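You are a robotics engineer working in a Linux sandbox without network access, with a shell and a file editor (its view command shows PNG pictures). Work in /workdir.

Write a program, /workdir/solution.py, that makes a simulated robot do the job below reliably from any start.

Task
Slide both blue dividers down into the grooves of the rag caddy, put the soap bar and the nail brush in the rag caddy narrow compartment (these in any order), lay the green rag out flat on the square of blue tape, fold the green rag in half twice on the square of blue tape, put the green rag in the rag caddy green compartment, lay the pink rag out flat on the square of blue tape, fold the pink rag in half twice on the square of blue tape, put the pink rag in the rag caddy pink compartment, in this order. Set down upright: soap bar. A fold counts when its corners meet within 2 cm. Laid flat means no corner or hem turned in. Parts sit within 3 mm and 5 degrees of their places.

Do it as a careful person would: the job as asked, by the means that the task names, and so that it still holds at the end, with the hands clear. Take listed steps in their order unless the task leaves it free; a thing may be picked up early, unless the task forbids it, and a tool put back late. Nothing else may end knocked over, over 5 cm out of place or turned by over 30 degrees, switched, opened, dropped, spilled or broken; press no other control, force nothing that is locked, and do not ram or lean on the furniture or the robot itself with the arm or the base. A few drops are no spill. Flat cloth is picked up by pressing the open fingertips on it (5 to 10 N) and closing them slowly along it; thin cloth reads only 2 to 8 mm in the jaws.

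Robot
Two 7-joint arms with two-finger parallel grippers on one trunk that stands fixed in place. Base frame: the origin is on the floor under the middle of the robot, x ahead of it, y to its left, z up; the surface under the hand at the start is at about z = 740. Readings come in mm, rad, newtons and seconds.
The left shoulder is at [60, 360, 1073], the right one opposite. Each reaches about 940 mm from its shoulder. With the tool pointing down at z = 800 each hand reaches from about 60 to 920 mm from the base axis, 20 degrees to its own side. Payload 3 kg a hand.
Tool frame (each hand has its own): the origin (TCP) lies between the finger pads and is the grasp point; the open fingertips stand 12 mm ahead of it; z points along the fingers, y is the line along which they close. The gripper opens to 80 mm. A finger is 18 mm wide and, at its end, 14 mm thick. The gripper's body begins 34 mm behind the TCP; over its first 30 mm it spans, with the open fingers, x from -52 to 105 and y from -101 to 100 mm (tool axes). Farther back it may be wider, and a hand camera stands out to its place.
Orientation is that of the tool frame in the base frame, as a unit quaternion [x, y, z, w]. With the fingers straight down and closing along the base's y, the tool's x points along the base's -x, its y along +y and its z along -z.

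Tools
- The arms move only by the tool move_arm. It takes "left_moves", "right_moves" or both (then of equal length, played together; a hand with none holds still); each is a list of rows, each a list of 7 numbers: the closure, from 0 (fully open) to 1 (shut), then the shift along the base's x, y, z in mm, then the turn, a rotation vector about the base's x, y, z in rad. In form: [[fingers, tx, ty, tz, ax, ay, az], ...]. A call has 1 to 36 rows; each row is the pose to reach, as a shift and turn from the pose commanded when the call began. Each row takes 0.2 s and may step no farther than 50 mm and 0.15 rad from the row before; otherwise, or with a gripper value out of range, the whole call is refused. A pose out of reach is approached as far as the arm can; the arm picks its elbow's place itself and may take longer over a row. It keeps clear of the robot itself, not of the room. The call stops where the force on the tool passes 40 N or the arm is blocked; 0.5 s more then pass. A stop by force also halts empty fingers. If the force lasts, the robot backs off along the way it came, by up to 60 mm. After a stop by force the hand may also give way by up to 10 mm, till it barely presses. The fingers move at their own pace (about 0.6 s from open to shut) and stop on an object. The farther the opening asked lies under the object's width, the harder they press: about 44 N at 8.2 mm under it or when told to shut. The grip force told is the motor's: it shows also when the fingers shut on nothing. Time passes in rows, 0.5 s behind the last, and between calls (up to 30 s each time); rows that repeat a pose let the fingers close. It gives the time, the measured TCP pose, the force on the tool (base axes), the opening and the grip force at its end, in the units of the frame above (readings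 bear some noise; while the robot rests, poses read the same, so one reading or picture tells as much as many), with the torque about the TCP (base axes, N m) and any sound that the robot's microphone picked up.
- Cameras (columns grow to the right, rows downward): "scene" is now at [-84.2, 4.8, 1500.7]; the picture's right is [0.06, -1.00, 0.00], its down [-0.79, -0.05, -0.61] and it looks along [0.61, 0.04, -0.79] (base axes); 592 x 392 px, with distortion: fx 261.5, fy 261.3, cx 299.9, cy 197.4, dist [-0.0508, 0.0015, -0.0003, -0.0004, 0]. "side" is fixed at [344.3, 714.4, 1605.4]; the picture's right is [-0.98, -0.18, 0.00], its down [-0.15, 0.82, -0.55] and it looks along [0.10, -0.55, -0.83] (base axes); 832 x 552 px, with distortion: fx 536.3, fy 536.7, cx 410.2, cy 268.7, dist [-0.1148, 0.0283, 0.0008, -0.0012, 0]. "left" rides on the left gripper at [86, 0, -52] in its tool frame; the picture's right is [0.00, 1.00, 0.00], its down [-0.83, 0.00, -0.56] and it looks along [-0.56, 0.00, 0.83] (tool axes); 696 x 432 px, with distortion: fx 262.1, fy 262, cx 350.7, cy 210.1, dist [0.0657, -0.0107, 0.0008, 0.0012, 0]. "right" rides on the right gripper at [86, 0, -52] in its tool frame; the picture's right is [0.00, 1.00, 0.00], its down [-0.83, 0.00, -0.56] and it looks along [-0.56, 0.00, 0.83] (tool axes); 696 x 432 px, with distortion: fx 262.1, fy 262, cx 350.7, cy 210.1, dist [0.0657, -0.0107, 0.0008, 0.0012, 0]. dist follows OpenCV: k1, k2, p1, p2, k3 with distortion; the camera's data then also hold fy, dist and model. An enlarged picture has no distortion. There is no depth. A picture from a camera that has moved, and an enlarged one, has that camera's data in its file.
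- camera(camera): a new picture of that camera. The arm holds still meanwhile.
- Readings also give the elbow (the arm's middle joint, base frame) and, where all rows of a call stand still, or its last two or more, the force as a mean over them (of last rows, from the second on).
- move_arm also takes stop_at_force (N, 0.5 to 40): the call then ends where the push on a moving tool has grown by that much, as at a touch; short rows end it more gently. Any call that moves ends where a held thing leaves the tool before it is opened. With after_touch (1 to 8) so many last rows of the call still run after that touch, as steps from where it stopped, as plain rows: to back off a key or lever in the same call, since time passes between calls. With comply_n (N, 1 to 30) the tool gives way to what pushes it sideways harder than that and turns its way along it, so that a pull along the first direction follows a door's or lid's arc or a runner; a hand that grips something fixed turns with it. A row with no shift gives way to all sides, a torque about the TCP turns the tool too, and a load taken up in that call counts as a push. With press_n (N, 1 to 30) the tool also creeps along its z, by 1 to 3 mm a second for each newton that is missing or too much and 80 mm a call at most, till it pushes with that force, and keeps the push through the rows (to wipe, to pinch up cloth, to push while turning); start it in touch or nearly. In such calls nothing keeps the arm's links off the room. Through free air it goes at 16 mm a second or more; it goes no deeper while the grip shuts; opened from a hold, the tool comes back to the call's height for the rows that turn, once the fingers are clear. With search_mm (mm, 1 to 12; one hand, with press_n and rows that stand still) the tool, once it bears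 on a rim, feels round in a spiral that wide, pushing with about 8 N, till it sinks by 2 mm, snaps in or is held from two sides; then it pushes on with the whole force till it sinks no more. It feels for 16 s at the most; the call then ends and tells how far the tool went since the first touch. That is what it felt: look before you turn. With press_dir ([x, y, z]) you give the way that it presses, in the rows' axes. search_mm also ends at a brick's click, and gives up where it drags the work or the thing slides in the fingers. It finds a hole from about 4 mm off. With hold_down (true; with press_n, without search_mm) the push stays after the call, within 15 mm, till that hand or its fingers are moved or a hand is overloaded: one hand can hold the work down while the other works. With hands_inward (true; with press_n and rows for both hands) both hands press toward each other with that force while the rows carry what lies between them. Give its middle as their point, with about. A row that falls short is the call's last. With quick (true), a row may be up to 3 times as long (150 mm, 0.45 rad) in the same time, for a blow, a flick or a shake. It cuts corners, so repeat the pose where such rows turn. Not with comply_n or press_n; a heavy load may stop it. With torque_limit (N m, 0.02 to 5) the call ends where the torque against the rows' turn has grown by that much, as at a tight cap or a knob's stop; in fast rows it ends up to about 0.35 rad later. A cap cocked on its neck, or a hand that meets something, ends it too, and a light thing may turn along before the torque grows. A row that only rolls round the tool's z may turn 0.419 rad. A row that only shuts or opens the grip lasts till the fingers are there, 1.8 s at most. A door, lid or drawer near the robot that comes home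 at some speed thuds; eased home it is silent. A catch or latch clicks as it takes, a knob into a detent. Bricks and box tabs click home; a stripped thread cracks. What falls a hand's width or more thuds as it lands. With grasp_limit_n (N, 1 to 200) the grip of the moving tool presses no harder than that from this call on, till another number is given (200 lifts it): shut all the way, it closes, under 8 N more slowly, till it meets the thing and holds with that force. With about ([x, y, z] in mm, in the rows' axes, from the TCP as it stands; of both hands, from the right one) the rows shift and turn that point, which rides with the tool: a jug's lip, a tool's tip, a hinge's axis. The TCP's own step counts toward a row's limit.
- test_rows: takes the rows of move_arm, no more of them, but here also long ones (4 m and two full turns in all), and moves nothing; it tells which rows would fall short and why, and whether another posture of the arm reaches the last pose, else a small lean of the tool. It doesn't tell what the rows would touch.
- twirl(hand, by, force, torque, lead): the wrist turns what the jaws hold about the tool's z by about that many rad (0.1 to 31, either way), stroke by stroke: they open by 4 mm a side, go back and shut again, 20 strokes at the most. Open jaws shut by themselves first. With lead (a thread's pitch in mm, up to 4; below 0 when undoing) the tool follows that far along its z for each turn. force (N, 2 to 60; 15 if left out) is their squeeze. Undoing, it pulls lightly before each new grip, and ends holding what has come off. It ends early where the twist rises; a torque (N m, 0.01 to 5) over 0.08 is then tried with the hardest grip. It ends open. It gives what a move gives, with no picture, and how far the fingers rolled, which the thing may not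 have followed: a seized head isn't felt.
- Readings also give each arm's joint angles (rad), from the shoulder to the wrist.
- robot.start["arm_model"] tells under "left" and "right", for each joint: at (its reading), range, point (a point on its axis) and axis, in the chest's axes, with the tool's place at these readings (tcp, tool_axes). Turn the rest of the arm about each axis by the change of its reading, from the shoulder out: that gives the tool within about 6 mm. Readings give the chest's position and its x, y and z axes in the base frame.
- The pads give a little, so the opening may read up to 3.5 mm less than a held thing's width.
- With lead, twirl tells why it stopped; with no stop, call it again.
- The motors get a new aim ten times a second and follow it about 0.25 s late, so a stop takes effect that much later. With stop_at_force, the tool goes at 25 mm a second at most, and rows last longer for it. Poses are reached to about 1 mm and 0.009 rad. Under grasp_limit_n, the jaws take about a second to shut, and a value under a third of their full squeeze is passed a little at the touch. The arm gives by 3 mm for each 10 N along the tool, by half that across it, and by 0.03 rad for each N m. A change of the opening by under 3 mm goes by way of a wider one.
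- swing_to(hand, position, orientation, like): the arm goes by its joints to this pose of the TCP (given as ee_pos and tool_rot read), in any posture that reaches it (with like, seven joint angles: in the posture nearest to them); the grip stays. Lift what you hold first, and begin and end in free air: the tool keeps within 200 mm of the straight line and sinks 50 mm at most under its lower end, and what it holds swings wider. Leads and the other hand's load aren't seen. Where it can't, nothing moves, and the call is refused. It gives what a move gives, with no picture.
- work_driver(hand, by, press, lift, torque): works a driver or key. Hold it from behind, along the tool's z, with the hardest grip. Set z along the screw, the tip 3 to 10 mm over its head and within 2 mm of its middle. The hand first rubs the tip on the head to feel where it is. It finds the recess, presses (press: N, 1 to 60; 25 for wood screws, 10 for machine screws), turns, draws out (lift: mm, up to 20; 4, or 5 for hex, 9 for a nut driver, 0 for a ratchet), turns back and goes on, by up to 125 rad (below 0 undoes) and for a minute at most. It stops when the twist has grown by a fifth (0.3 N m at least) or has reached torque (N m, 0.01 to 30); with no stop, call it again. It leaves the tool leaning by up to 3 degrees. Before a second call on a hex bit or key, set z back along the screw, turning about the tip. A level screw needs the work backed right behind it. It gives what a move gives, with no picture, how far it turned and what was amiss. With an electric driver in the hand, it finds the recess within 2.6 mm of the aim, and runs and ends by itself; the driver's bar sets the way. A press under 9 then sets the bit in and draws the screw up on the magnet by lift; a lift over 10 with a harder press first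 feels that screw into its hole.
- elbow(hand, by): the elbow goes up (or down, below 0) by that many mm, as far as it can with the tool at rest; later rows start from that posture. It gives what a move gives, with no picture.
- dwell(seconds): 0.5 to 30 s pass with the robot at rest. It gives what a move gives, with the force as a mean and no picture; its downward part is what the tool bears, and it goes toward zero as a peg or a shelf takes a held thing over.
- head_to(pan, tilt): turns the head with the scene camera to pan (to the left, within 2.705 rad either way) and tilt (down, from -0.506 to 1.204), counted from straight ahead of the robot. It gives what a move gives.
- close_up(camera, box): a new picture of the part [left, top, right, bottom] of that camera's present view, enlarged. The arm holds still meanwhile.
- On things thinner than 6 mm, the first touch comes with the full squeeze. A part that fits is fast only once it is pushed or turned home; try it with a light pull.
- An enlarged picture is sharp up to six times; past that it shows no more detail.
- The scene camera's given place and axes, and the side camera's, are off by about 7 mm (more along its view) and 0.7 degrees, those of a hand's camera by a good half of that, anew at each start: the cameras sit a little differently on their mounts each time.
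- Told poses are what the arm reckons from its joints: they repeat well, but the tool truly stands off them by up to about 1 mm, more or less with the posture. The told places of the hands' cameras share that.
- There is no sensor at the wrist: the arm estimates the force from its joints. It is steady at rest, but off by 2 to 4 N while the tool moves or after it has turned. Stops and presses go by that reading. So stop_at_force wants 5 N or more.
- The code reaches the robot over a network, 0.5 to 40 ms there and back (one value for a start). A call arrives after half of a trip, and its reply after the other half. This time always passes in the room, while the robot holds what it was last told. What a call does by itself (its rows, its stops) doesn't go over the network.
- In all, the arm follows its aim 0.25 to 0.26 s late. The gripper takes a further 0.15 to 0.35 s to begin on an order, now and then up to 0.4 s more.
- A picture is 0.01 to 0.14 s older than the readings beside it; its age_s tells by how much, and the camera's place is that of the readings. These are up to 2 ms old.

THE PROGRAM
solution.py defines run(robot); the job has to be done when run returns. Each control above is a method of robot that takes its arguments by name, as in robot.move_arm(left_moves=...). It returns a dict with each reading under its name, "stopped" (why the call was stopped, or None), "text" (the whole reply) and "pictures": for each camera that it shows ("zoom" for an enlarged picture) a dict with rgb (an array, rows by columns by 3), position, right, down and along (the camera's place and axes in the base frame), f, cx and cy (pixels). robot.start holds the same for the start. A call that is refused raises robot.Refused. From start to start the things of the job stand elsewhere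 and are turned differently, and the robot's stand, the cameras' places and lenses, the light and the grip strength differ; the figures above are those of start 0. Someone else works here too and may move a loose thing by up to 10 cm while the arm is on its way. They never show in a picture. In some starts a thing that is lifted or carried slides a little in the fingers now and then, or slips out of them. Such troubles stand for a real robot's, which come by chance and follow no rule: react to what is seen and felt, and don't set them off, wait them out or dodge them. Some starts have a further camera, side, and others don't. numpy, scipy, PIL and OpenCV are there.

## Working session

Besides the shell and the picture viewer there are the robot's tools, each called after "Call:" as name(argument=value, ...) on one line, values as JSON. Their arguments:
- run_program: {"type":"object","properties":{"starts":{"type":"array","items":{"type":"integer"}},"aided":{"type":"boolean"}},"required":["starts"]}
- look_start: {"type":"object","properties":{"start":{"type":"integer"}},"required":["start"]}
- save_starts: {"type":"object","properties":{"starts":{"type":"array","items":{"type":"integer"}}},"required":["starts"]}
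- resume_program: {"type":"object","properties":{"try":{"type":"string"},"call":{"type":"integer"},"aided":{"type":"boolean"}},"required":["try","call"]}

Start 0 reads:
clock: 0.0
left_ee_pos: [548.1, 217.9, 1086.7]
left_tool_rot: [0.0, 1.0, 0.0, 0.0]
left_contact_force: [0.0, 0.0, 0.0]
left_torque: [0.0, 0.0, 0.0]
left_width: 79.9
left_grip_force: 0.1
left_joint angles: [0.161, -0.129, 0.119, 2.176, 0.017, 1.094, 0.271]
left_elbow: [99.0, 343.7, 1397.2]
right_ee_pos: [521.4, -203.8, 1080.7]
right_tool_rot: [0.001, 1.0, 0.0, 0.001]
right_contact_force: [0.0, 0.0, 0.0]
right_torque: [0.0, 0.0, 0.0]
right_width: 79.9
right_grip_force: 0.0
right_joint angles: [0.232, -0.188, 0.091, 2.257, 0.019, 1.072, 0.312]
right_elbow: [78.9, -347.9, 1398.9]
chest position: [-0.1, -0.0, 1073.1]
chest axes: [[1.0, 0.0, 0.0], [0.0, 1.0, 0.0], [0.0, 0.0, 1.0]]
head pan, tilt: [0.061, 0.911]
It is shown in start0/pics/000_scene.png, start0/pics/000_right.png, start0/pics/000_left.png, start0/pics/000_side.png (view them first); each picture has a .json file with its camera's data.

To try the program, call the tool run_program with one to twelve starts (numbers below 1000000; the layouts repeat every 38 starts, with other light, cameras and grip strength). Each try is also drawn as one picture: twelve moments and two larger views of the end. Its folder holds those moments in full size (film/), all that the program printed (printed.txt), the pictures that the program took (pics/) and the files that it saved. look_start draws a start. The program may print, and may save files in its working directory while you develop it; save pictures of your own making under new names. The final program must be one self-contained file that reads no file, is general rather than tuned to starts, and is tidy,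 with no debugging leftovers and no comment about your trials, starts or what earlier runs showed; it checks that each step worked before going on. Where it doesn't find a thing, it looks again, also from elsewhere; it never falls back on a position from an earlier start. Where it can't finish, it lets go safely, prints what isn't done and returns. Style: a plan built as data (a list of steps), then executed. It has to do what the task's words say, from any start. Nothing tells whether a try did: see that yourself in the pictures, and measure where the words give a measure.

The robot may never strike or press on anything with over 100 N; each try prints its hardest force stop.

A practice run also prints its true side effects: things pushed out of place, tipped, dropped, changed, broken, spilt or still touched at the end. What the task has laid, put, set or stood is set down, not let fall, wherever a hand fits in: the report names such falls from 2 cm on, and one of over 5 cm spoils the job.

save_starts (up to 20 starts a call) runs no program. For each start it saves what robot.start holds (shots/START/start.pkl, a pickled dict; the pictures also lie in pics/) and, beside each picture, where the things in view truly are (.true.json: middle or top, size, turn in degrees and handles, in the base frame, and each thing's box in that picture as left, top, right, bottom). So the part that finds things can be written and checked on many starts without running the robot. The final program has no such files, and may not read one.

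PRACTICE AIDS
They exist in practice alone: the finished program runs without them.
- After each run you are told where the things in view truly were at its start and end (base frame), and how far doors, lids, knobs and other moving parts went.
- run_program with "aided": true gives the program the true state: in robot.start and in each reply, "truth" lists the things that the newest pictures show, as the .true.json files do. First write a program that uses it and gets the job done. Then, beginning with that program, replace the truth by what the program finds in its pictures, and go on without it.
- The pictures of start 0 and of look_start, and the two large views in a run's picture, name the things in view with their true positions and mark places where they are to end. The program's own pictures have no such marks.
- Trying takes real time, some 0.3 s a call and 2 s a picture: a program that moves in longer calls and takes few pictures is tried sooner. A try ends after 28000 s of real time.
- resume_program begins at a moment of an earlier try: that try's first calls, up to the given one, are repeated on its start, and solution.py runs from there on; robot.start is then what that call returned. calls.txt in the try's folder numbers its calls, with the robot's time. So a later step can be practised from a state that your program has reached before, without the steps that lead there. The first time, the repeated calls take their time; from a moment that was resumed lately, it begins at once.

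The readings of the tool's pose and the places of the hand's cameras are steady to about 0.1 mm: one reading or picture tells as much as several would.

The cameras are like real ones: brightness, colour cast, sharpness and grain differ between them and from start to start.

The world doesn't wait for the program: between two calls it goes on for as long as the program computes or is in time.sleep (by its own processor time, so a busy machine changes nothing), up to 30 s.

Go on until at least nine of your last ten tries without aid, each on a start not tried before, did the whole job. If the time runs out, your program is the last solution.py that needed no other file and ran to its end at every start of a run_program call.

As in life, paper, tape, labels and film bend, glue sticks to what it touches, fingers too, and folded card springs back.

```bash
cd /workdir; ls -laR . | head -50; nproc; free -g; python3 -c "import cv2, scipy, numpy; print(cv2.__version__, scipy.__version__, numpy.__version__)"; for f in start0/pics/*.json; do echo $f; cat $f; echo; done
```

```text
.:
total 16
drwxr-xr-x  4 agent agent 4096 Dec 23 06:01 .
drwxr-xr-x 22 root  root  4096 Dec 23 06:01 ..
drwxr-xr-x  2 agent agent 4096 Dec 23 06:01 pics
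drwxr-xr-x  3 agent agent 4096 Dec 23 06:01 start0

./pics:
total 8
drwxr-xr-x 2 agent agent 4096 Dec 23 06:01 .
drwxr-xr-x 4 agent agent 4096 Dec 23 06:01 ..

./start0:
total 12
drwxr-xr-x 3 agent agent 4096 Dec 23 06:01 .
drwxr-xr-x 4 agent agent 4096 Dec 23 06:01 ..
drwxr-xr-x 2 agent agent 4096 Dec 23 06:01 pics

./start0/pics:
total 1756
drwxr-xr-x 2 agent agent   4096 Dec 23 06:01 .
drwxr-xr-x 3 agent agent   4096 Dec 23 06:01 ..
-rw-r--r-- 1 agent agent    271 Jan  1  1970 000_left.json
-rw-r--r-- 1 agent agent 385384 Jan  1  1970 000_left.png
-rw-r--r-- 1 agent agent    273 Jan  1  1970 000_right.json
-rw-r--r-- 1 agent agent 411304 Jan  1  1970 000_right.png
-rw-r--r-- 1 agent agent    273 Jan  1  1970 000_scene.json
-rw-r--r-- 1 agent agent 286008 Jan  1  1970 000_scene.png
-rw-r--r-- 1 agent agent    276 Jan  1  1970 000_side.json
-rw-r--r-- 1 agent agent 680756 Jan  1  1970 000_side.png
2
               total        used        free      shared  buff/cache   available
Mem:               3           0           3           0           0           3
Swap:              0           0           0
4.12.0 1.16.1 2.3.5
start0/pics/000_left.json
{"position": [461.1, 218.1, 1138.1], "right": [0.0001, 1.0, 0.0001], "down": [0.8271, -0.0001, 0.5621], "along": [0.5621, 0.0001, -0.8271], "f": 262.1, "cx": 350.7, "cy": 210.1, "fy": 262.0, "dist": [0.0657, -0.0107, 0.0008, 0.0012, 0], "model": "radial", "age_s": 0.021}
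start0/pics/000_right.json
{"position": [433.8, -203.5, 1132.6], "right": [0.0017, 1.0, 0.0003], "down": [0.8263, -0.0015, 0.5633], "along": [0.5633, -0.0007, -0.8263], "f": 262.1, "cx": 350.7, "cy": 210.1, "fy": 262.0, "dist": [0.0657, -0.0107, 0.0008, 0.0012, 0], "model": "radial", "age_s": 0.019}
start0/pics/000_scene.json
{"position": [-84.2, 4.8, 1500.7], "right": [0.0603, -0.9982, 0.0], "down": [-0.789, -0.0477, -0.6126], "along": [0.6115, 0.0369, -0.7904], "f": 261.5, "cx": 299.9, "cy": 197.4, "fy": 261.3, "dist": [-0.0508, 0.0015, -0.0003, -0.0004, 0], "model": "radial", "age_s": 0.025}
start0/pics/000_side.json
{"position": [344.3, 714.4, 1605.4], "right": [-0.9843, -0.1764, 0.0], "down": [-0.1468, 0.8189, -0.5549], "along": [0.0979, -0.5462, -0.8319], "f": 536.3, "cx": 410.2, "cy": 268.7, "fy": 536.7, "dist": [-0.1148, 0.0283, 0.0008, -0.0012, 0], "model": "radial", "age_s": 0.044}
```

View /workdir/start0/pics/000_scene.png

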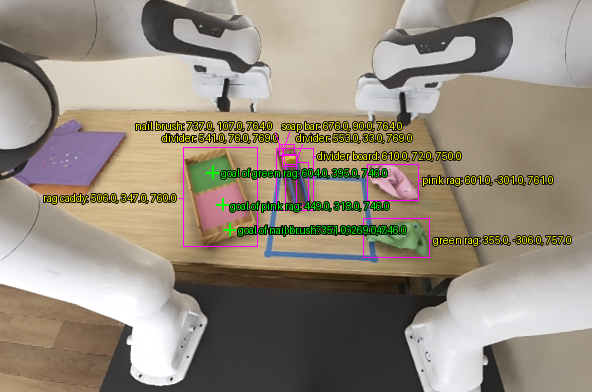

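View /workdir/start0/pics/000_side.png

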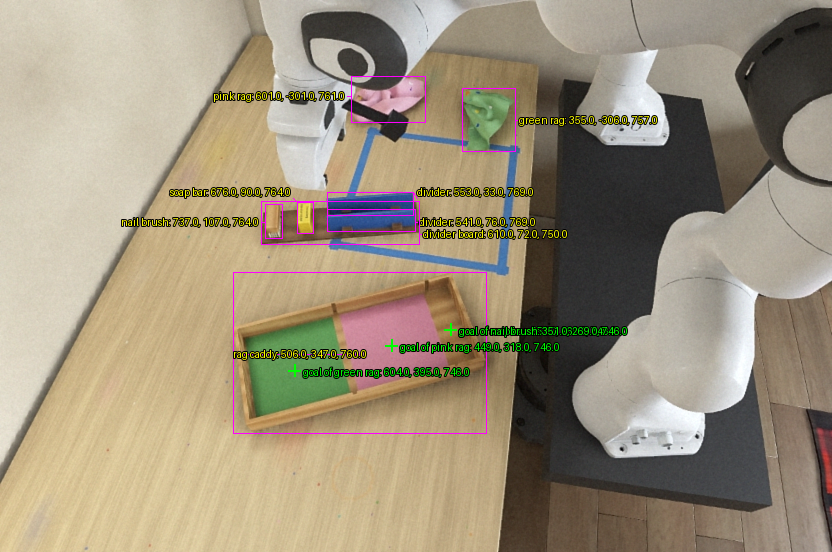

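View /workdir/start0/pics/000_left.png

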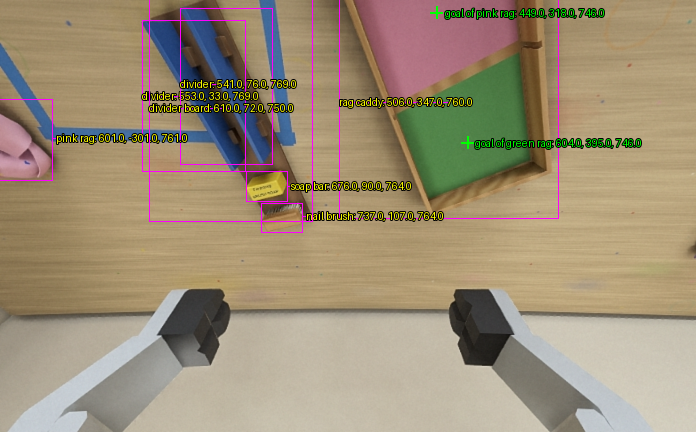

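View /workdir/start0/pics/000_right.png

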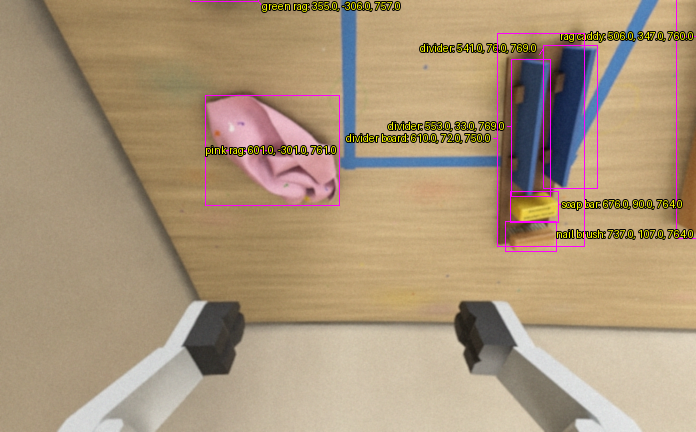

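Call:
save_starts(starts=[0,1,2,3,4,5,6,7,8,9,10,11,12,13,14,15,16,17,18,19])

```text
shots/0: start.pkl, pics/000_scene.true.json, pics/000_right.true.json, pics/000_left.true.json, pics/000_side.true.json
shots/1: start.pkl, pics/000_scene.true.json, pics/000_right.true.json, pics/000_left.true.json, pics/000_side.true.json
shots/2: start.pkl, pics/000_scene.true.json, pics/000_right.true.json, pics/000_left.true.json, pics/000_side.true.json
shots/3: start.pkl, pics/000_scene.true.json, pics/000_right.true.json, pics/000_left.true.json, pics/000_side.true.json
shots/4: start.pkl, pics/000_scene.true.json, pics/000_right.true.json, pics/000_left.true.json, pics/000_side.true.json
shots/5: start.pkl, pics/000_scene.true.json, pics/000_right.true.json, pics/000_left.true.json, pics/000_side.true.json
shots/6: start.pkl, pics/000_scene.true.json, pics/000_right.true.json, pics/000_left.true.json, pics/000_side.true.json
shots/7: start.pkl, pics/000_scene.true.json, pics/000_right.true.json, pics/000_left.true.json, pics/000_side.true.json
shots/8: start.pkl, pics/000_scene.true.json, pics/000_right.true.json, pics/000_left.true.json, pics/000_side.true.json
shots/9: start.pkl, pics/000_scene.true.json, pics/000_right.true.json, pics/000_left.true.json, pics/000_side.true.json
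shots/10: start.pkl, pics/000_scene.true.json, pics/000_right.true.json, pics/000_left.true.json, pics/000_side.true.json
shots/11: start.pkl, pics/000_scene.true.json, pics/000_right.true.json, pics/000_left.true.json, pics/000_side.true.json
shots/12: start.pkl, pics/000_scene.true.json, pics/000_right.true.json, pics/000_left.true.json, pics/000_side.true.json
shots/13: start.pkl, pics/000_scene.true.json, pics/000_right.true.json, pics/000_left.true.json, pics/000_side.true.json
shots/14: start.pkl, pics/000_scene.true.json, pics/000_right.true.json, pics/000_left.true.json, pics/000_side.true.json
shots/15: start.pkl, pics/000_scene.true.json, pics/000_right.true.json, pics/000_left.true.json, pics/000_side.true.json
shots/16: start.pkl, pics/000_scene.true.json, pics/000_right.true.json, pics/000_left.true.json, pics/000_side.true.json
shots/17: start.pkl, pics/000_scene.true.json, pics/000_right.true.json, pics/000_left.true.json, pics/000_side.true.json
shots/18: start.pkl, pics/000_scene.true.json, pics/000_right.true.json, pics/000_left.true.json, pics/000_side.true.json
shots/19: start.pkl, pics/000_scene.true.json, pics/000_right.true.json, pics/000_left.true.json, pics/000_side.true.json
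```

```bash
cd /workdir; ls shots/0 shots/0/pics; cat shots/0/pics/000_scene.true.json; echo; python3 -c "
import pickle
d=pickle.load(open('shots/0/start.pkl','rb'))
for k,v in d.items():
    if k=='pictures':
        for c,p in v.items(): print(c,{kk:(vv.shape if kk=='rgb' else vv) for kk,vv in p.items()})
    else: print(k,':',v)
"
```

```text
shots/0:
pics
start.pkl

shots/0/pics:
000_left.json
000_left.png
000_left.true.json
000_right.json
000_right.png
000_right.true.json
000_scene.json
000_scene.png
000_scene.true.json
000_side.json
000_side.png
000_side.true.json
{"time_s": 0.0, "things": [{"name": "rag caddy", "centre": [506.0, 347.0, 760.0], "size": [180.0, 400.0, 40.0], "yaw": 117.0, "tilt": 0, "foot_top_z": [740.0, 780.0], "box": [183, 147, 257, 246]}, {"name": "divider", "centre": [553.0, 33.0, 769.0], "size": [173.0, 6.0, 46.0], "yaw": 16.0, "tilt": 0, "foot_top_z": [746.0, 792.0], "box": [296, 162, 308, 205]}, {"name": "divider", "centre": [541.0, 76.0, 769.0], "size": [173.0, 6.0, 46.0], "yaw": 16.0, "tilt": 0, "foot_top_z": [746.0, 792.0], "box": [285, 164, 296, 207]}, {"name": "soap bar", "centre": [676.0, 90.0, 764.0], "size": [52.0, 26.0, 36.0], "yaw": 106.0, "tilt": 0, "foot_top_z": [746.0, 782.0], "box": [282, 154, 296, 166]}, {"name": "rag caddy narrow compartment", "top": [351.0, 269.0, 746.0], "size": [164.0, 38.0], "yaw": 117.0}, {"name": "nail brush", "centre": [737.0, 107.0, 764.0], "size": [64.0, 26.0, 36.0], "yaw": 106.0, "tilt": 0, "foot_top_z": [746.0, 782.0], "box": [279, 144, 294, 155]}, {"name": "green rag", "centre": [355.0, -306.0, 757.0], "corners": [[285.0, -381.0, 741.0], [397.0, -377.0, 753.0], [380.0, -184.0, 741.0], [332.0, -191.0, 747.0]], "top_z": 782.0, "own_corners": [[285.0, -381.0, 741.0], [346.0, -305.0, 741.0], [380.0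, -184.0, 741.0], [313.0, -342.0, 742.0]], "lies_open": 0.26, "box": [363, 218, 429, 257]}, {"name": "square of blue tape", "top": [440.0, -40.0, 740.0], "size": [350.0, 350.0], "yaw": -90.0}, {"name": "rag caddy green compartment", "top": [604.0, 395.0, 746.0], "size": [164.0, 164.0], "yaw": 117.0}, {"name": "pink rag", "centre": [601.0, -301.0, 761.0], "corners": [[507.0, -347.0, 751.0], [548.0, -400.0, 756.0], [674.0, -273.0, 744.0], [644.0, -225.0, 751.0]], "top_z": 801.0, "own_corners": [[634.0, -337.0, 746.0], [663.0, -238.0, 766.0], [635.0, -250.0, 762.0], [533.0, -394.0, 741.0]], "lies_open": 0.29, "box": [367, 164, 418, 200]}, {"name": "rag caddy pink compartment", "top": [449.0, 318.0, 746.0], "size": [164.0, 164.0], "yaw": 117.0}, {"name": "divider board", "centre": [610.0, 72.0, 750.0], "size": [320.0, 80.0, 20.0], "yaw": 16.0, "tilt": 0, "foot_top_z": [740.0, 760.0], "box": [276, 148, 313, 210]}]}
stopped : None
text : clock: 0.0
left_ee_pos: [548.1, 217.9, 1086.7]
left_tool_rot: [0.0, 1.0, 0.0, 0.0]
left_contact_force: [0.0, 0.0, 0.0]
left_torque: [0.0, 0.0, 0.0]
left_width: 79.9
left_grip_force: 0.1
left_joint angles: [0.161, -0.129, 0.119, 2.176, 0.017, 1.094, 0.271]
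left_elbow: [99.0, 343.7, 1397.2]
right_ee_pos: [521.4, -203.8, 1080.7]
right_tool_rot: [0.001, 1.0, 0.0, 0.001]
right_contact_force: [0.0, 0.0, 0.0]
right_torque: [0.0, 0.0, 0.0]
right_width: 79.9
right_grip_force: 0.0
right_joint angles: [0.232, -0.188, 0.091, 2.257, 0.019, 1.072, 0.312]
right_elbow: [78.9, -347.9, 1398.9]
chest position: [-0.1, -0.0, 1073.1]
chest axes: [[1.0, 0.0, 0.0], [0.0, 1.0, 0.0], [0.0, 0.0, 1.0]]
head pan, tilt: [0.061, 0.911]
clock : 0.0
left_ee_pos : [548.1, 217.9, 1086.7]
left_tool_rot : [0.0, 1.0, 0.0, 0.0]
left_contact_force : [0.0, 0.0, 0.0]
left_torque : [0.0, 0.0, 0.0]
left_width : 79.9
left_grip_force : 0.1
left_joint angles : [0.161, -0.129, 0.119, 2.176, 0.017, 1.094, 0.271]
left_elbow : [99.0, 343.7, 1397.2]
right_ee_pos : [521.4, -203.8, 1080.7]
right_tool_rot : [0.001, 1.0, 0.0, 0.001]
right_contact_force : [0.0, 0.0, 0.0]
right_torque : [0.0, 0.0, 0.0]
right_width : 79.9
right_grip_force : 0.0
right_joint angles : [0.232, -0.188, 0.091, 2.257, 0.019, 1.072, 0.312]
right_elbow : [78.9, -347.9, 1398.9]
chest position : [-0.1, -0.0, 1073.1]
chest axes : [[1.0, 0.0, 0.0], [0.0, 1.0, 0.0], [0.0, 0.0, 1.0]]
head pan, tilt : [0.061, 0.911]
scene {'position': array([ -84.2,    4.8, 1500.7]), 'right': array([ 0.0603, -0.9982,  0.    ]), 'down': array([-0.789 , -0.0477, -0.6126]), 'along': array([ 0.6115,  0.0369, -0.7904]), 'f': 261.5, 'cx': 299.9, 'cy': 197.4, 'fy': 261.3, 'dist': array([-0.0508,  0.0015, -0.0003, -0.0004,  0.    ]), 'model': 'radial', 'age_s': 0.025, 'rgb': (392, 592, 3)}
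right {'position': array([ 433.8, -203.5, 1132.6]), 'right': array([1.7e-03, 1.0e+00, 3.0e-04]), 'down': array([ 0.8263, -0.0015,  0.5633]), 'along': array([ 5.633e-01, -7.000e-04, -8.263e-01]), 'f': 262.1, 'cx': 350.7, 'cy': 210.1, 'fy': 262.0, 'dist': array([ 0.0657, -0.0107,  0.0008,  0.0012,  0.    ]), 'model': 'radial', 'age_s': 0.019, 'rgb': (432, 696, 3)}
left {'position': array([ 461.1,  218.1, 1138.1]), 'right': array([1.e-04, 1.e+00, 1.e-04]), 'down': array([ 8.271e-01, -1.000e-04,  5.621e-01]), 'along': array([ 5.621e-01,  1.000e-04, -8.271e-01]), 'f': 262.1, 'cx': 350.7, 'cy': 210.1, 'fy': 262.0, 'dist': array([ 0.0657, -0.0107,  0.0008,  0.0012,  0.    ]), 'model': 'radial', 'age_s': 0.021, 'rgb': (432, 696, 3)}
side {'position': array([ 344.3,  714.4, 1605.4]), 'right': array([-0.9843, -0.1764,  0.    ]), 'down': array([-0.1468,  0.8189, -0.5549]), 'along': array([ 0.0979, -0.5462, -0.8319]), 'f': 536.3, 'cx': 410.2, 'cy': 268.7, 'fy': 536.7, 'dist': array([-0.1148,  0.0283,  0.0008, -0.0012,  0.    ]), 'model': 'radial', 'age_s': 0.044, 'rgb': (552, 832, 3)}
arm_model : {'left': {'at': [0.15987, -0.12828, 0.11921, 2.17573, 0.01728, 1.0938, 0.27035], 'range': [[-2.86234, 2.86234], [-1.72788, 1.72788], [-2.86234, 2.86234], [0.10472, 3.03687], [-2.86234, 2.86234], [-0.57596, 3.12414], [-3.64774, 2.07694]], 'point': [[60.0, 360.0, 0.0], [60.0, 360.0, 0.0], [20.1, 366.4, 313.4], [98.7, 343.8, 323.9], [463.6, 241.4, 220.7], [463.6, 241.4, 220.7], [548.3, 217.9, 113.7]], 'axis': [[0.0, 0.0, -1.0], [0.1591, 0.9873, 0.0], [0.1263, -0.0204, -0.9918], [0.2744, 0.9615, 0.0152], [-0.856, 0.237, 0.4595], [0.2668, 0.9638, -0.0001], [0.0004, 0.0, 1.0]], 'slides': [False, False, False, False, False, False, False], 'tcp': [548.3, 217.9, 13.7], 'tool_axes': [[-1.0, -0.0002,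 0.0004], [-0.0002, 1.0, 0.0], [-0.0004, 0.0, -1.0]]}, 'right': {'at': [0.23178, -0.18815, 0.09006, 2.25723, 0.0192, 1.07076, 0.31311], 'range': [[-2.86234, 2.86234], [-1.72788, 1.72788], [-2.86234, 2.86234], [0.10472, 3.03687], [-2.86234, 2.86234], [-0.57596, 3.12414], [-3.64774, 2.07694]], 'point': [[60.0, -360.0, 0.0], [60.0, -360.0, 0.0], [2.5, -373.6, 310.4], [79.3, -347.8, 325.8], [437.4, -231.0, 214.5], [437.4, -231.0, 214.5], [521.3, -204.0, 107.6]], 'axis': [[0.0, 0.0, 1.0], [-0.2297, 0.9733, 0.0], [-0.182, -0.043, 0.9824], [-0.3148, 0.949, -0.0168], [0.8359, 0.2688, -0.4785], [-0.3062, 0.952, 0.0], [0.001, 0.0003, -1.0]], 'slides': [False, False, False, False, False, False, False], 'tcp': [521.4, -204.0, 7.6], 'tool_axes': [[-1.0, 0.0019, -0.001], [0.0019, 1.0, 0.0003], [0.001, 0.0003, -1.0]]}}
```

```bash
cd /workdir; python3 -c "
import cv2, numpy as np
ims=[cv2.imread(f'shots/{i}/pics/000_scene.png') for i in range(20)]
print([i.shape for i in ims])
for k in range(2):
    rows=[]
    for r in range(4):
        row=[]
        for c in range(3):
            i=k*12+r*3+c
            im=ims[i].copy() if i<20 else np.zeros_like(ims[0])
            im=cv2.resize(im,(592,392))
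            cv2.putText(im,str(i),(5,25),0,0.9,(0,0,255),2)
            row.append(im)
        rows.append(np.hstack(row))
    cv2.imwrite(f'/tmp/m{k}.png',np.vstack(rows))
"
```

```text
[(392, 592, 3), (392, 592, 3), (392, 592, 3), (392, 592, 3), (392, 592, 3), (392, 592, 3), (392, 592, 3), (392, 592, 3), (392, 592, 3), (392, 592, 3), (392, 592, 3), (392, 592, 3), (392, 592, 3), (392, 592, 3), (392, 592, 3), (392, 592, 3), (392, 592, 3), (392, 592, 3), (392, 592, 3), (392, 592, 3)]
```

View /tmp/m0.png

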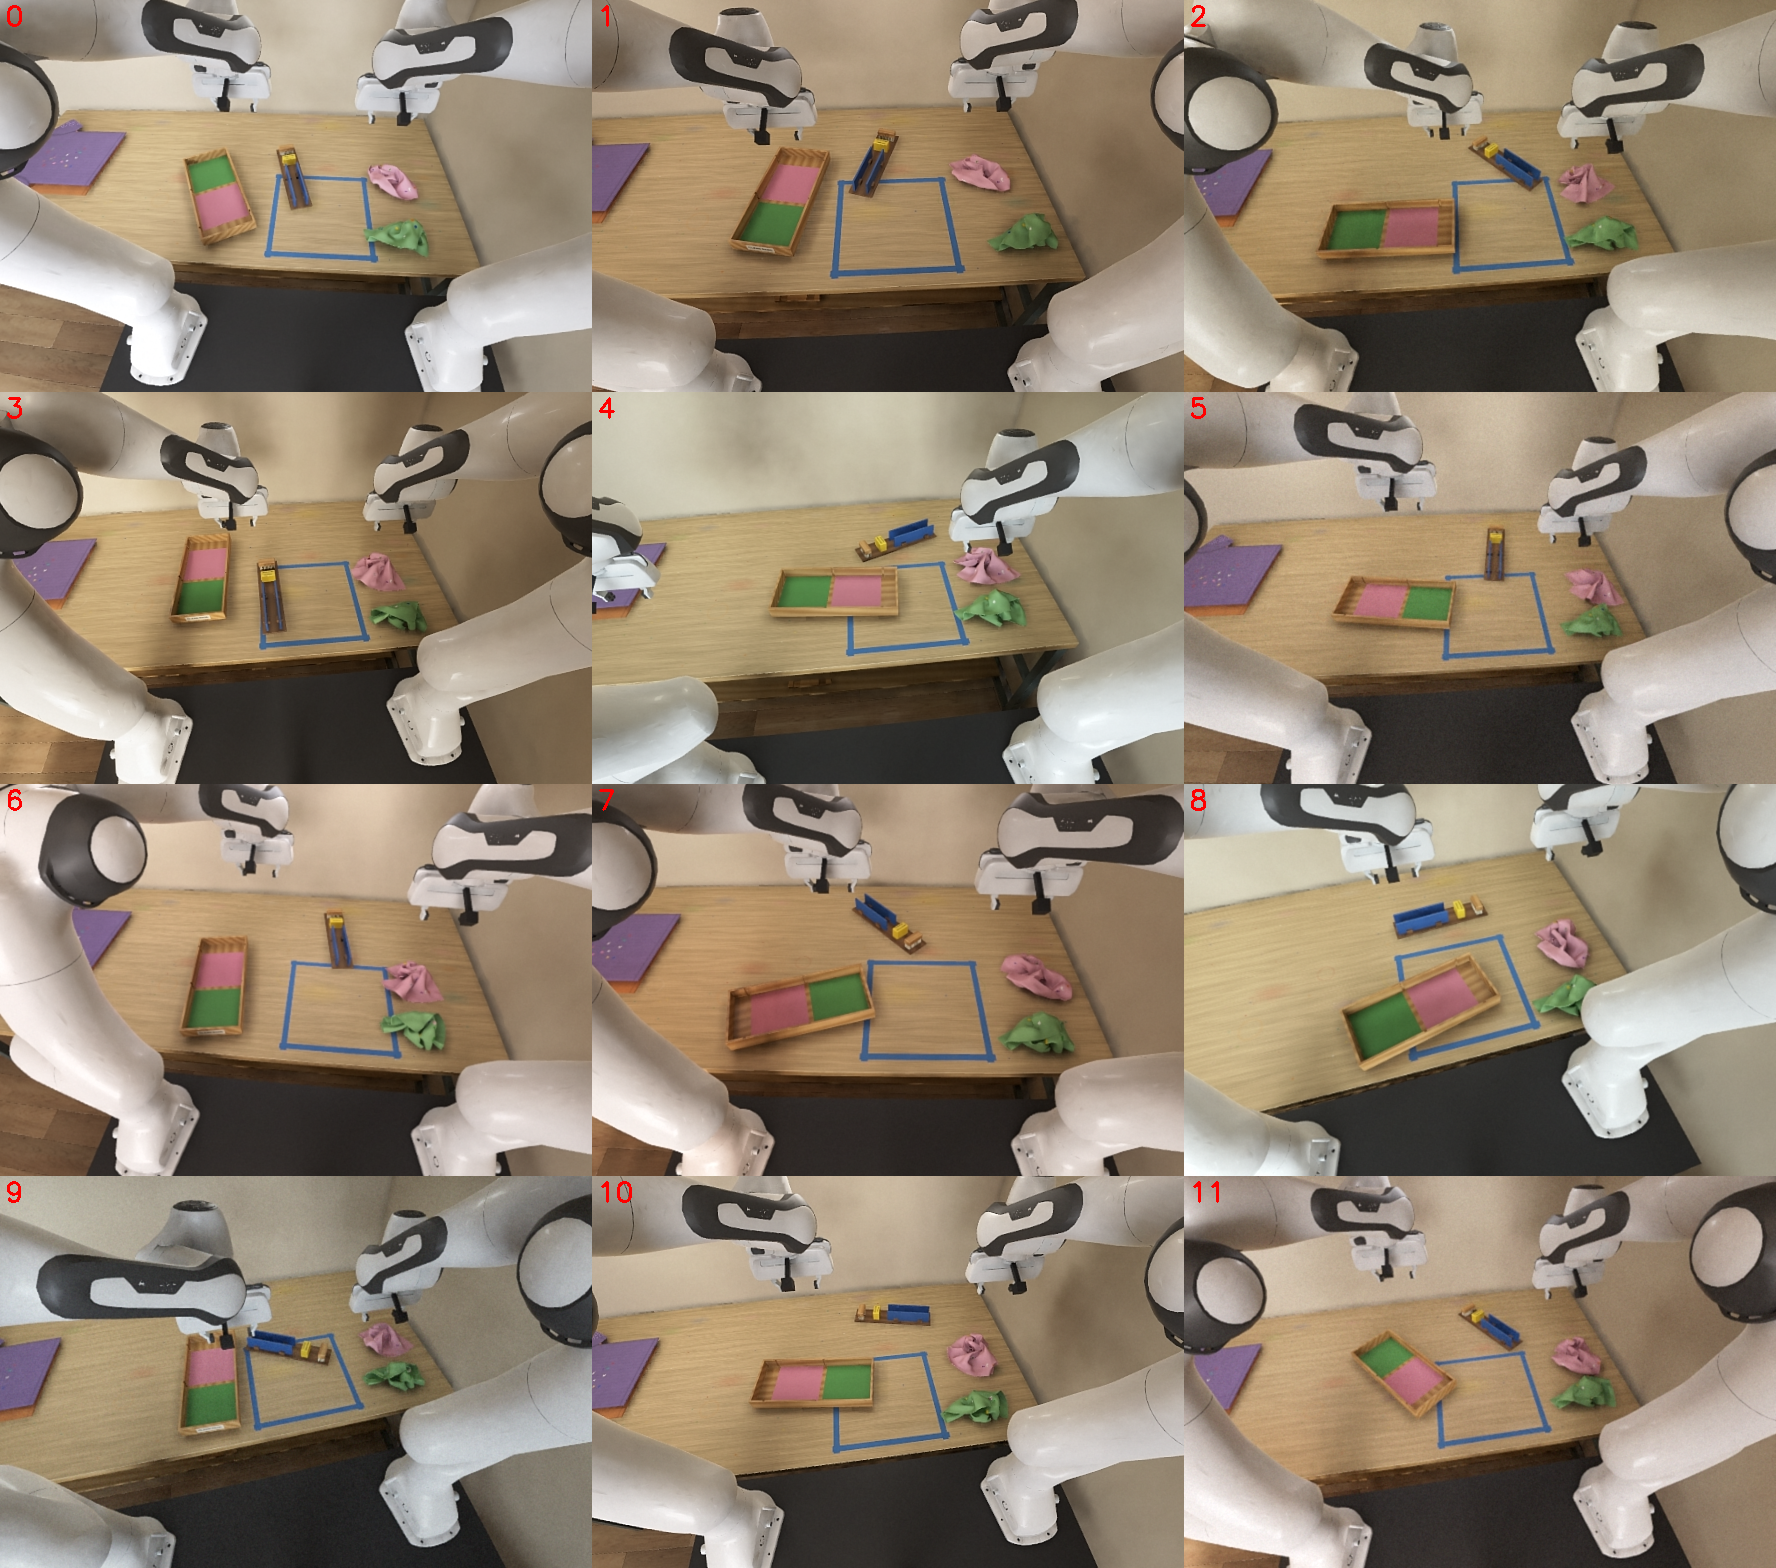

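View /tmp/m1.png

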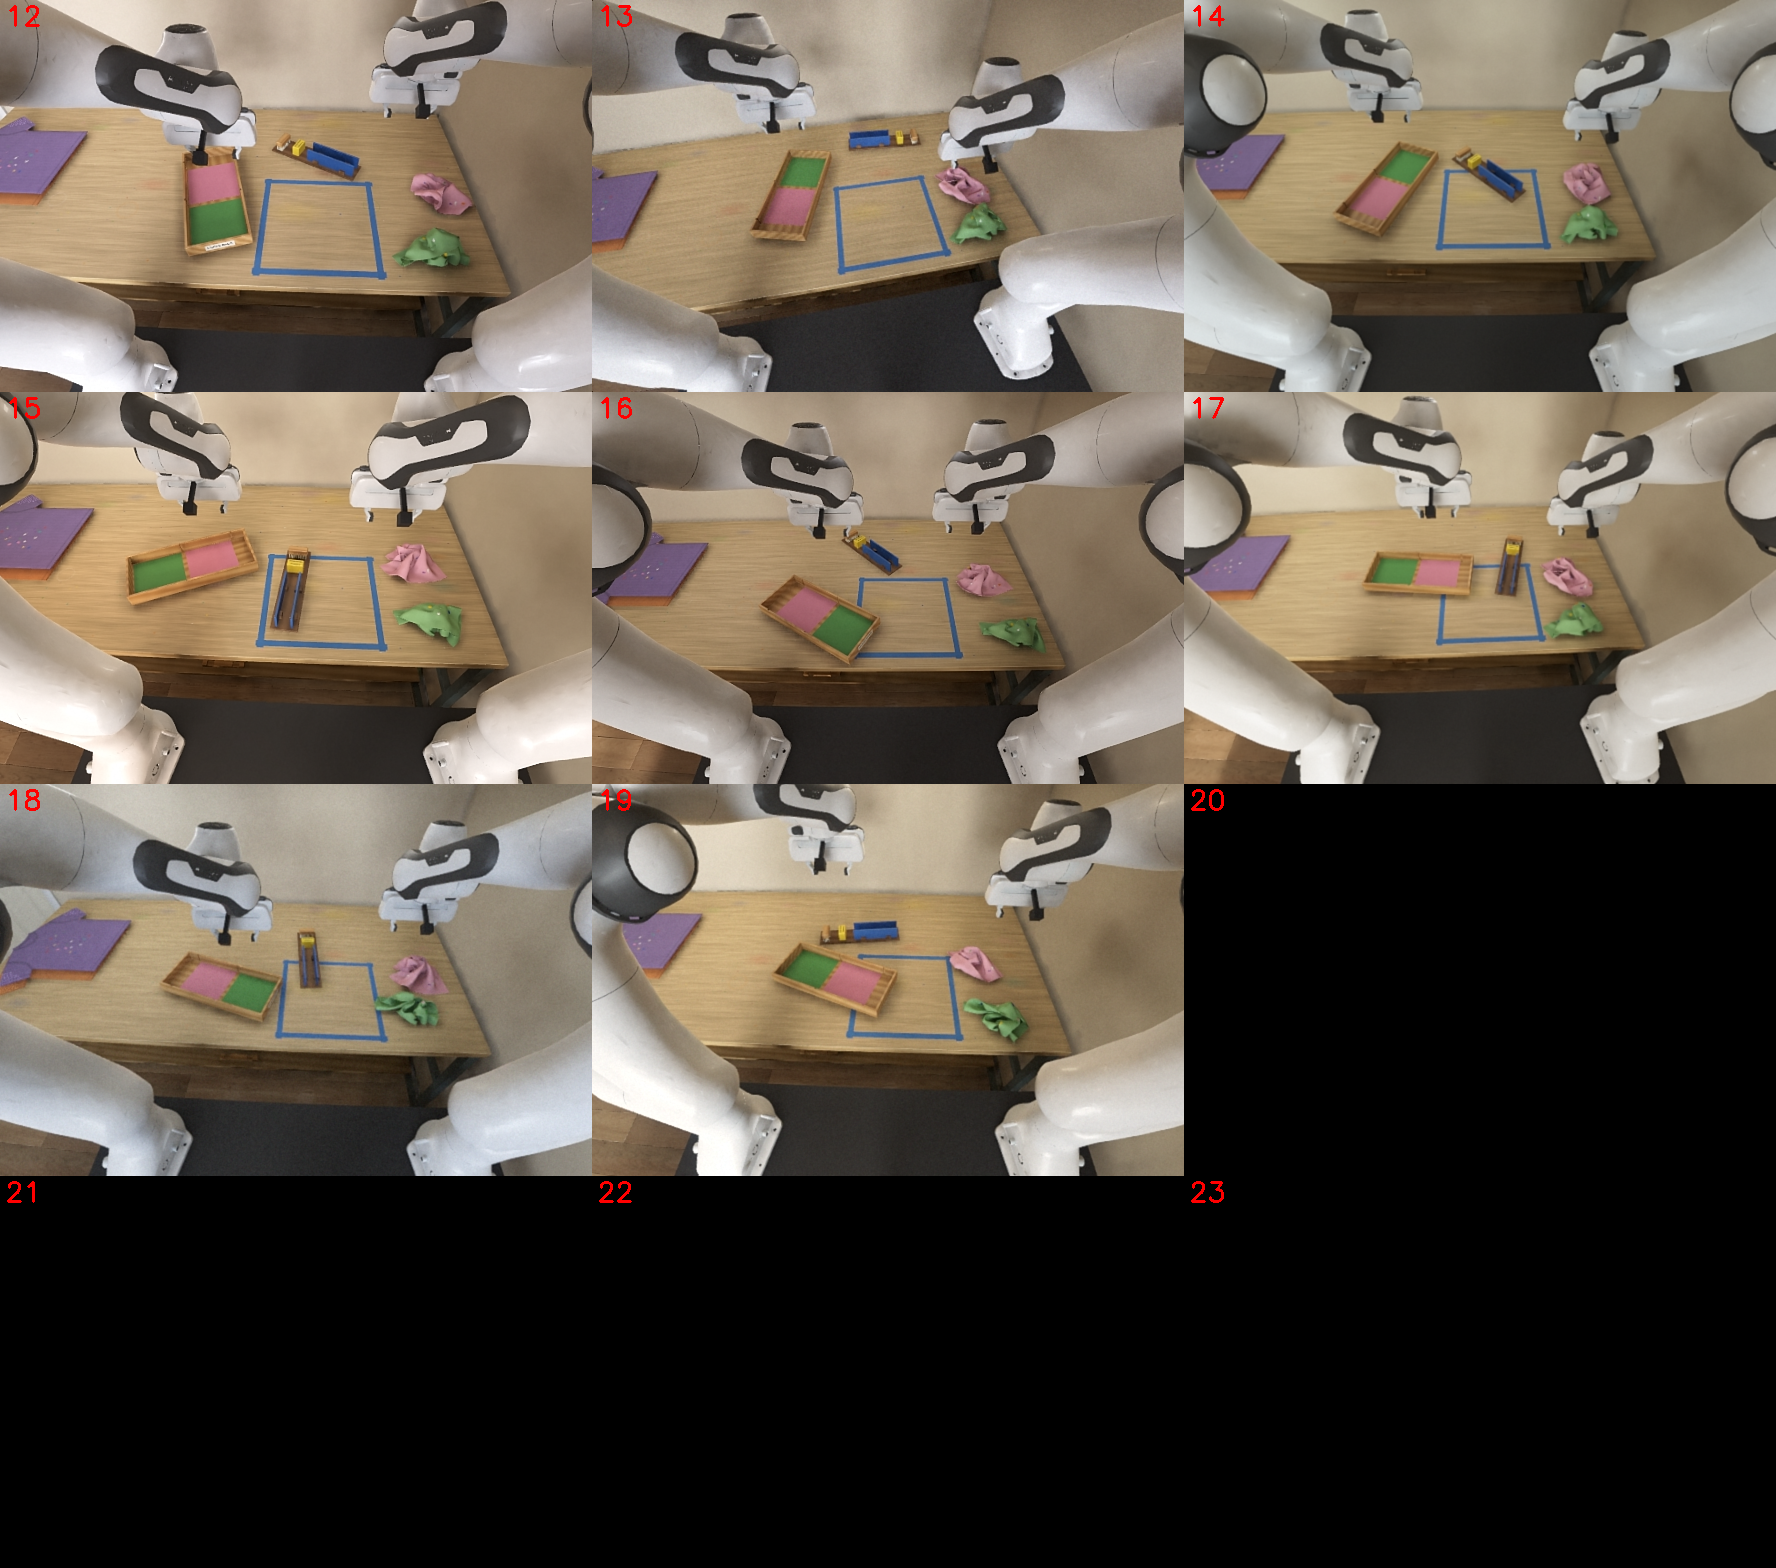

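```bash
cd /workdir; cat > tr.py <<'E'
import json,glob,pickle,numpy as np
def truth(i):
    out={}
    for f in glob.glob(f'shots/{i}/pics/*.true.json'):
        for t in json.load(open(f))['things']:
            k=t['name']
            if k=='divider':
                out.setdefault('dividers',{})[tuple(t['centre'])]=t
            else: out[k]=t
    out['dividers']=list(out['dividers'].values())
    return out
if __name__=='__main__':
    names=set()
    for i in range(20):
        t=truth(i); d=pickle.load(open(f'shots/{i}/start.pkl','rb'))
        names|=set(t)
        f=lambda k:(t[k].get('centre') or t[k].get('top'),t[k]['yaw'])
        print(i,'caddy',f('rag caddy'),t['rag caddy']['size'],'board',f('divider board'),'tape',f('square of blue tape'),t['square of blue tape']['size'],'G',t['green rag']['centre'],'P',t['pink rag']['centre'], list(d['pictures']))
        print('    ',d['left_ee_pos'],d['right_ee_pos'],d['chest position'],d['pictures']['scene']['position'],d['pictures']['scene']['f'],d['pictures']['left']['f'],d['pictures']['left']['rgb'].shape, t['soap bar']['size'],t['nail brush']['size'],t['dividers'][0]['size'])
    print(names)
E
python3 tr.py
```

```text
0 caddy ([506.0, 347.0, 760.0], 117.0) [180.0, 400.0, 40.0] board ([610.0, 72.0, 750.0], 16.0) tape ([440.0, -40.0, 740.0], -90.0) [350.0, 350.0] G [355.0, -306.0, 757.0] P [601.0, -301.0, 761.0] ['scene', 'right', 'left', 'side']
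     [548.1, 217.9, 1086.7] [521.4, -203.8, 1080.7] [-0.1, -0.0, 1073.1] [ -84.2    4.8 1500.7] 261.5 262.1 (432, 696, 3) [52.0, 26.0, 36.0] [64.0, 26.0, 36.0] [173.0, 6.0, 46.0]
1 caddy ([593.0, 296.0, 760.0], -100.0) [180.0, 400.0, 40.0] board ([747.0, 12.0, 750.0], -19.0) tape ([490.0, -40.0, 740.0], -90.0) [350.0, 350.0] G [420.0, -421.0, 760.0] P [674.0, -333.0, 758.0] ['scene', 'right', 'left', 'side']
     [548.3, 240.9, 1026.2] [592.9, -272.0, 1064.8] [0.0, -0.0, 1072.9] [ -81.1   -3.9 1504.9] 322.1 262.1 (432, 696, 3) [52.0, 26.0, 36.0] [64.0, 26.0, 36.0] [173.0, 6.0, 46.0]
2 caddy ([420.0, 228.0, 760.0], 179.0) [180.0, 400.0, 40.0] board ([695.0, -163.0, 750.0], 40.0) tape ([440.0, -140.0, 740.0], -90.0) [350.0, 350.0] G [353.0, -435.0, 758.0] P [575.0, -434.0, 759.0] ['scene', 'right', 'left', 'side']
     [583.9, 31.1, 989.1] [461.0, -346.1, 1031.2] [0.1, -0.1, 1073.0] [ -83.6   -7.7 1501.7] 281.4 262.1 (432, 696, 3) [52.0, 26.0, 36.0] [64.0, 26.0, 36.0] [173.0, 6.0, 46.0]
3 caddy ([581.0, 298.0, 760.0], -88.0) [180.0, 400.0, 40.0] board ([475.0, 50.0, 750.0], 4.0) tape ([440.0, -90.0, 740.0], -90.0) [350.0, 350.0] G [343.0, -391.0, 760.0] P [554.0, -365.0, 760.0] ['scene', 'right', 'left', 'side']
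     [582.4, 131.5, 984.4] [521.2, -348.8, 993.3] [0.1, 0.0, 1073.1] [ -85.    -6.9 1500. ] 256.4 262.1 (432, 696, 3) [52.0, 26.0, 36.0] [64.0, 26.0, 36.0] [173.0, 6.0, 46.0]Traceback (most recent call last):
  File "/workdir/tr.py", line 18, in <module>
    print(i,'caddy',f('rag caddy'),t['rag caddy']['size'],'board',f('divider board'),'tape',f('square of blue tape'),t['square of blue tape']['size'],'G',t['green rag']['centre'],'P',t['pink rag']['centre'], list(d['pictures']))
                                                                  ~^^^^^^^^^^^^^^^^^
  File "/workdir/tr.py", line 17, in <lambda>
    f=lambda k:(t[k].get('centre') or t[k].get('top'),t[k]['yaw'])
                ~^^^
KeyError: 'divider board'
```

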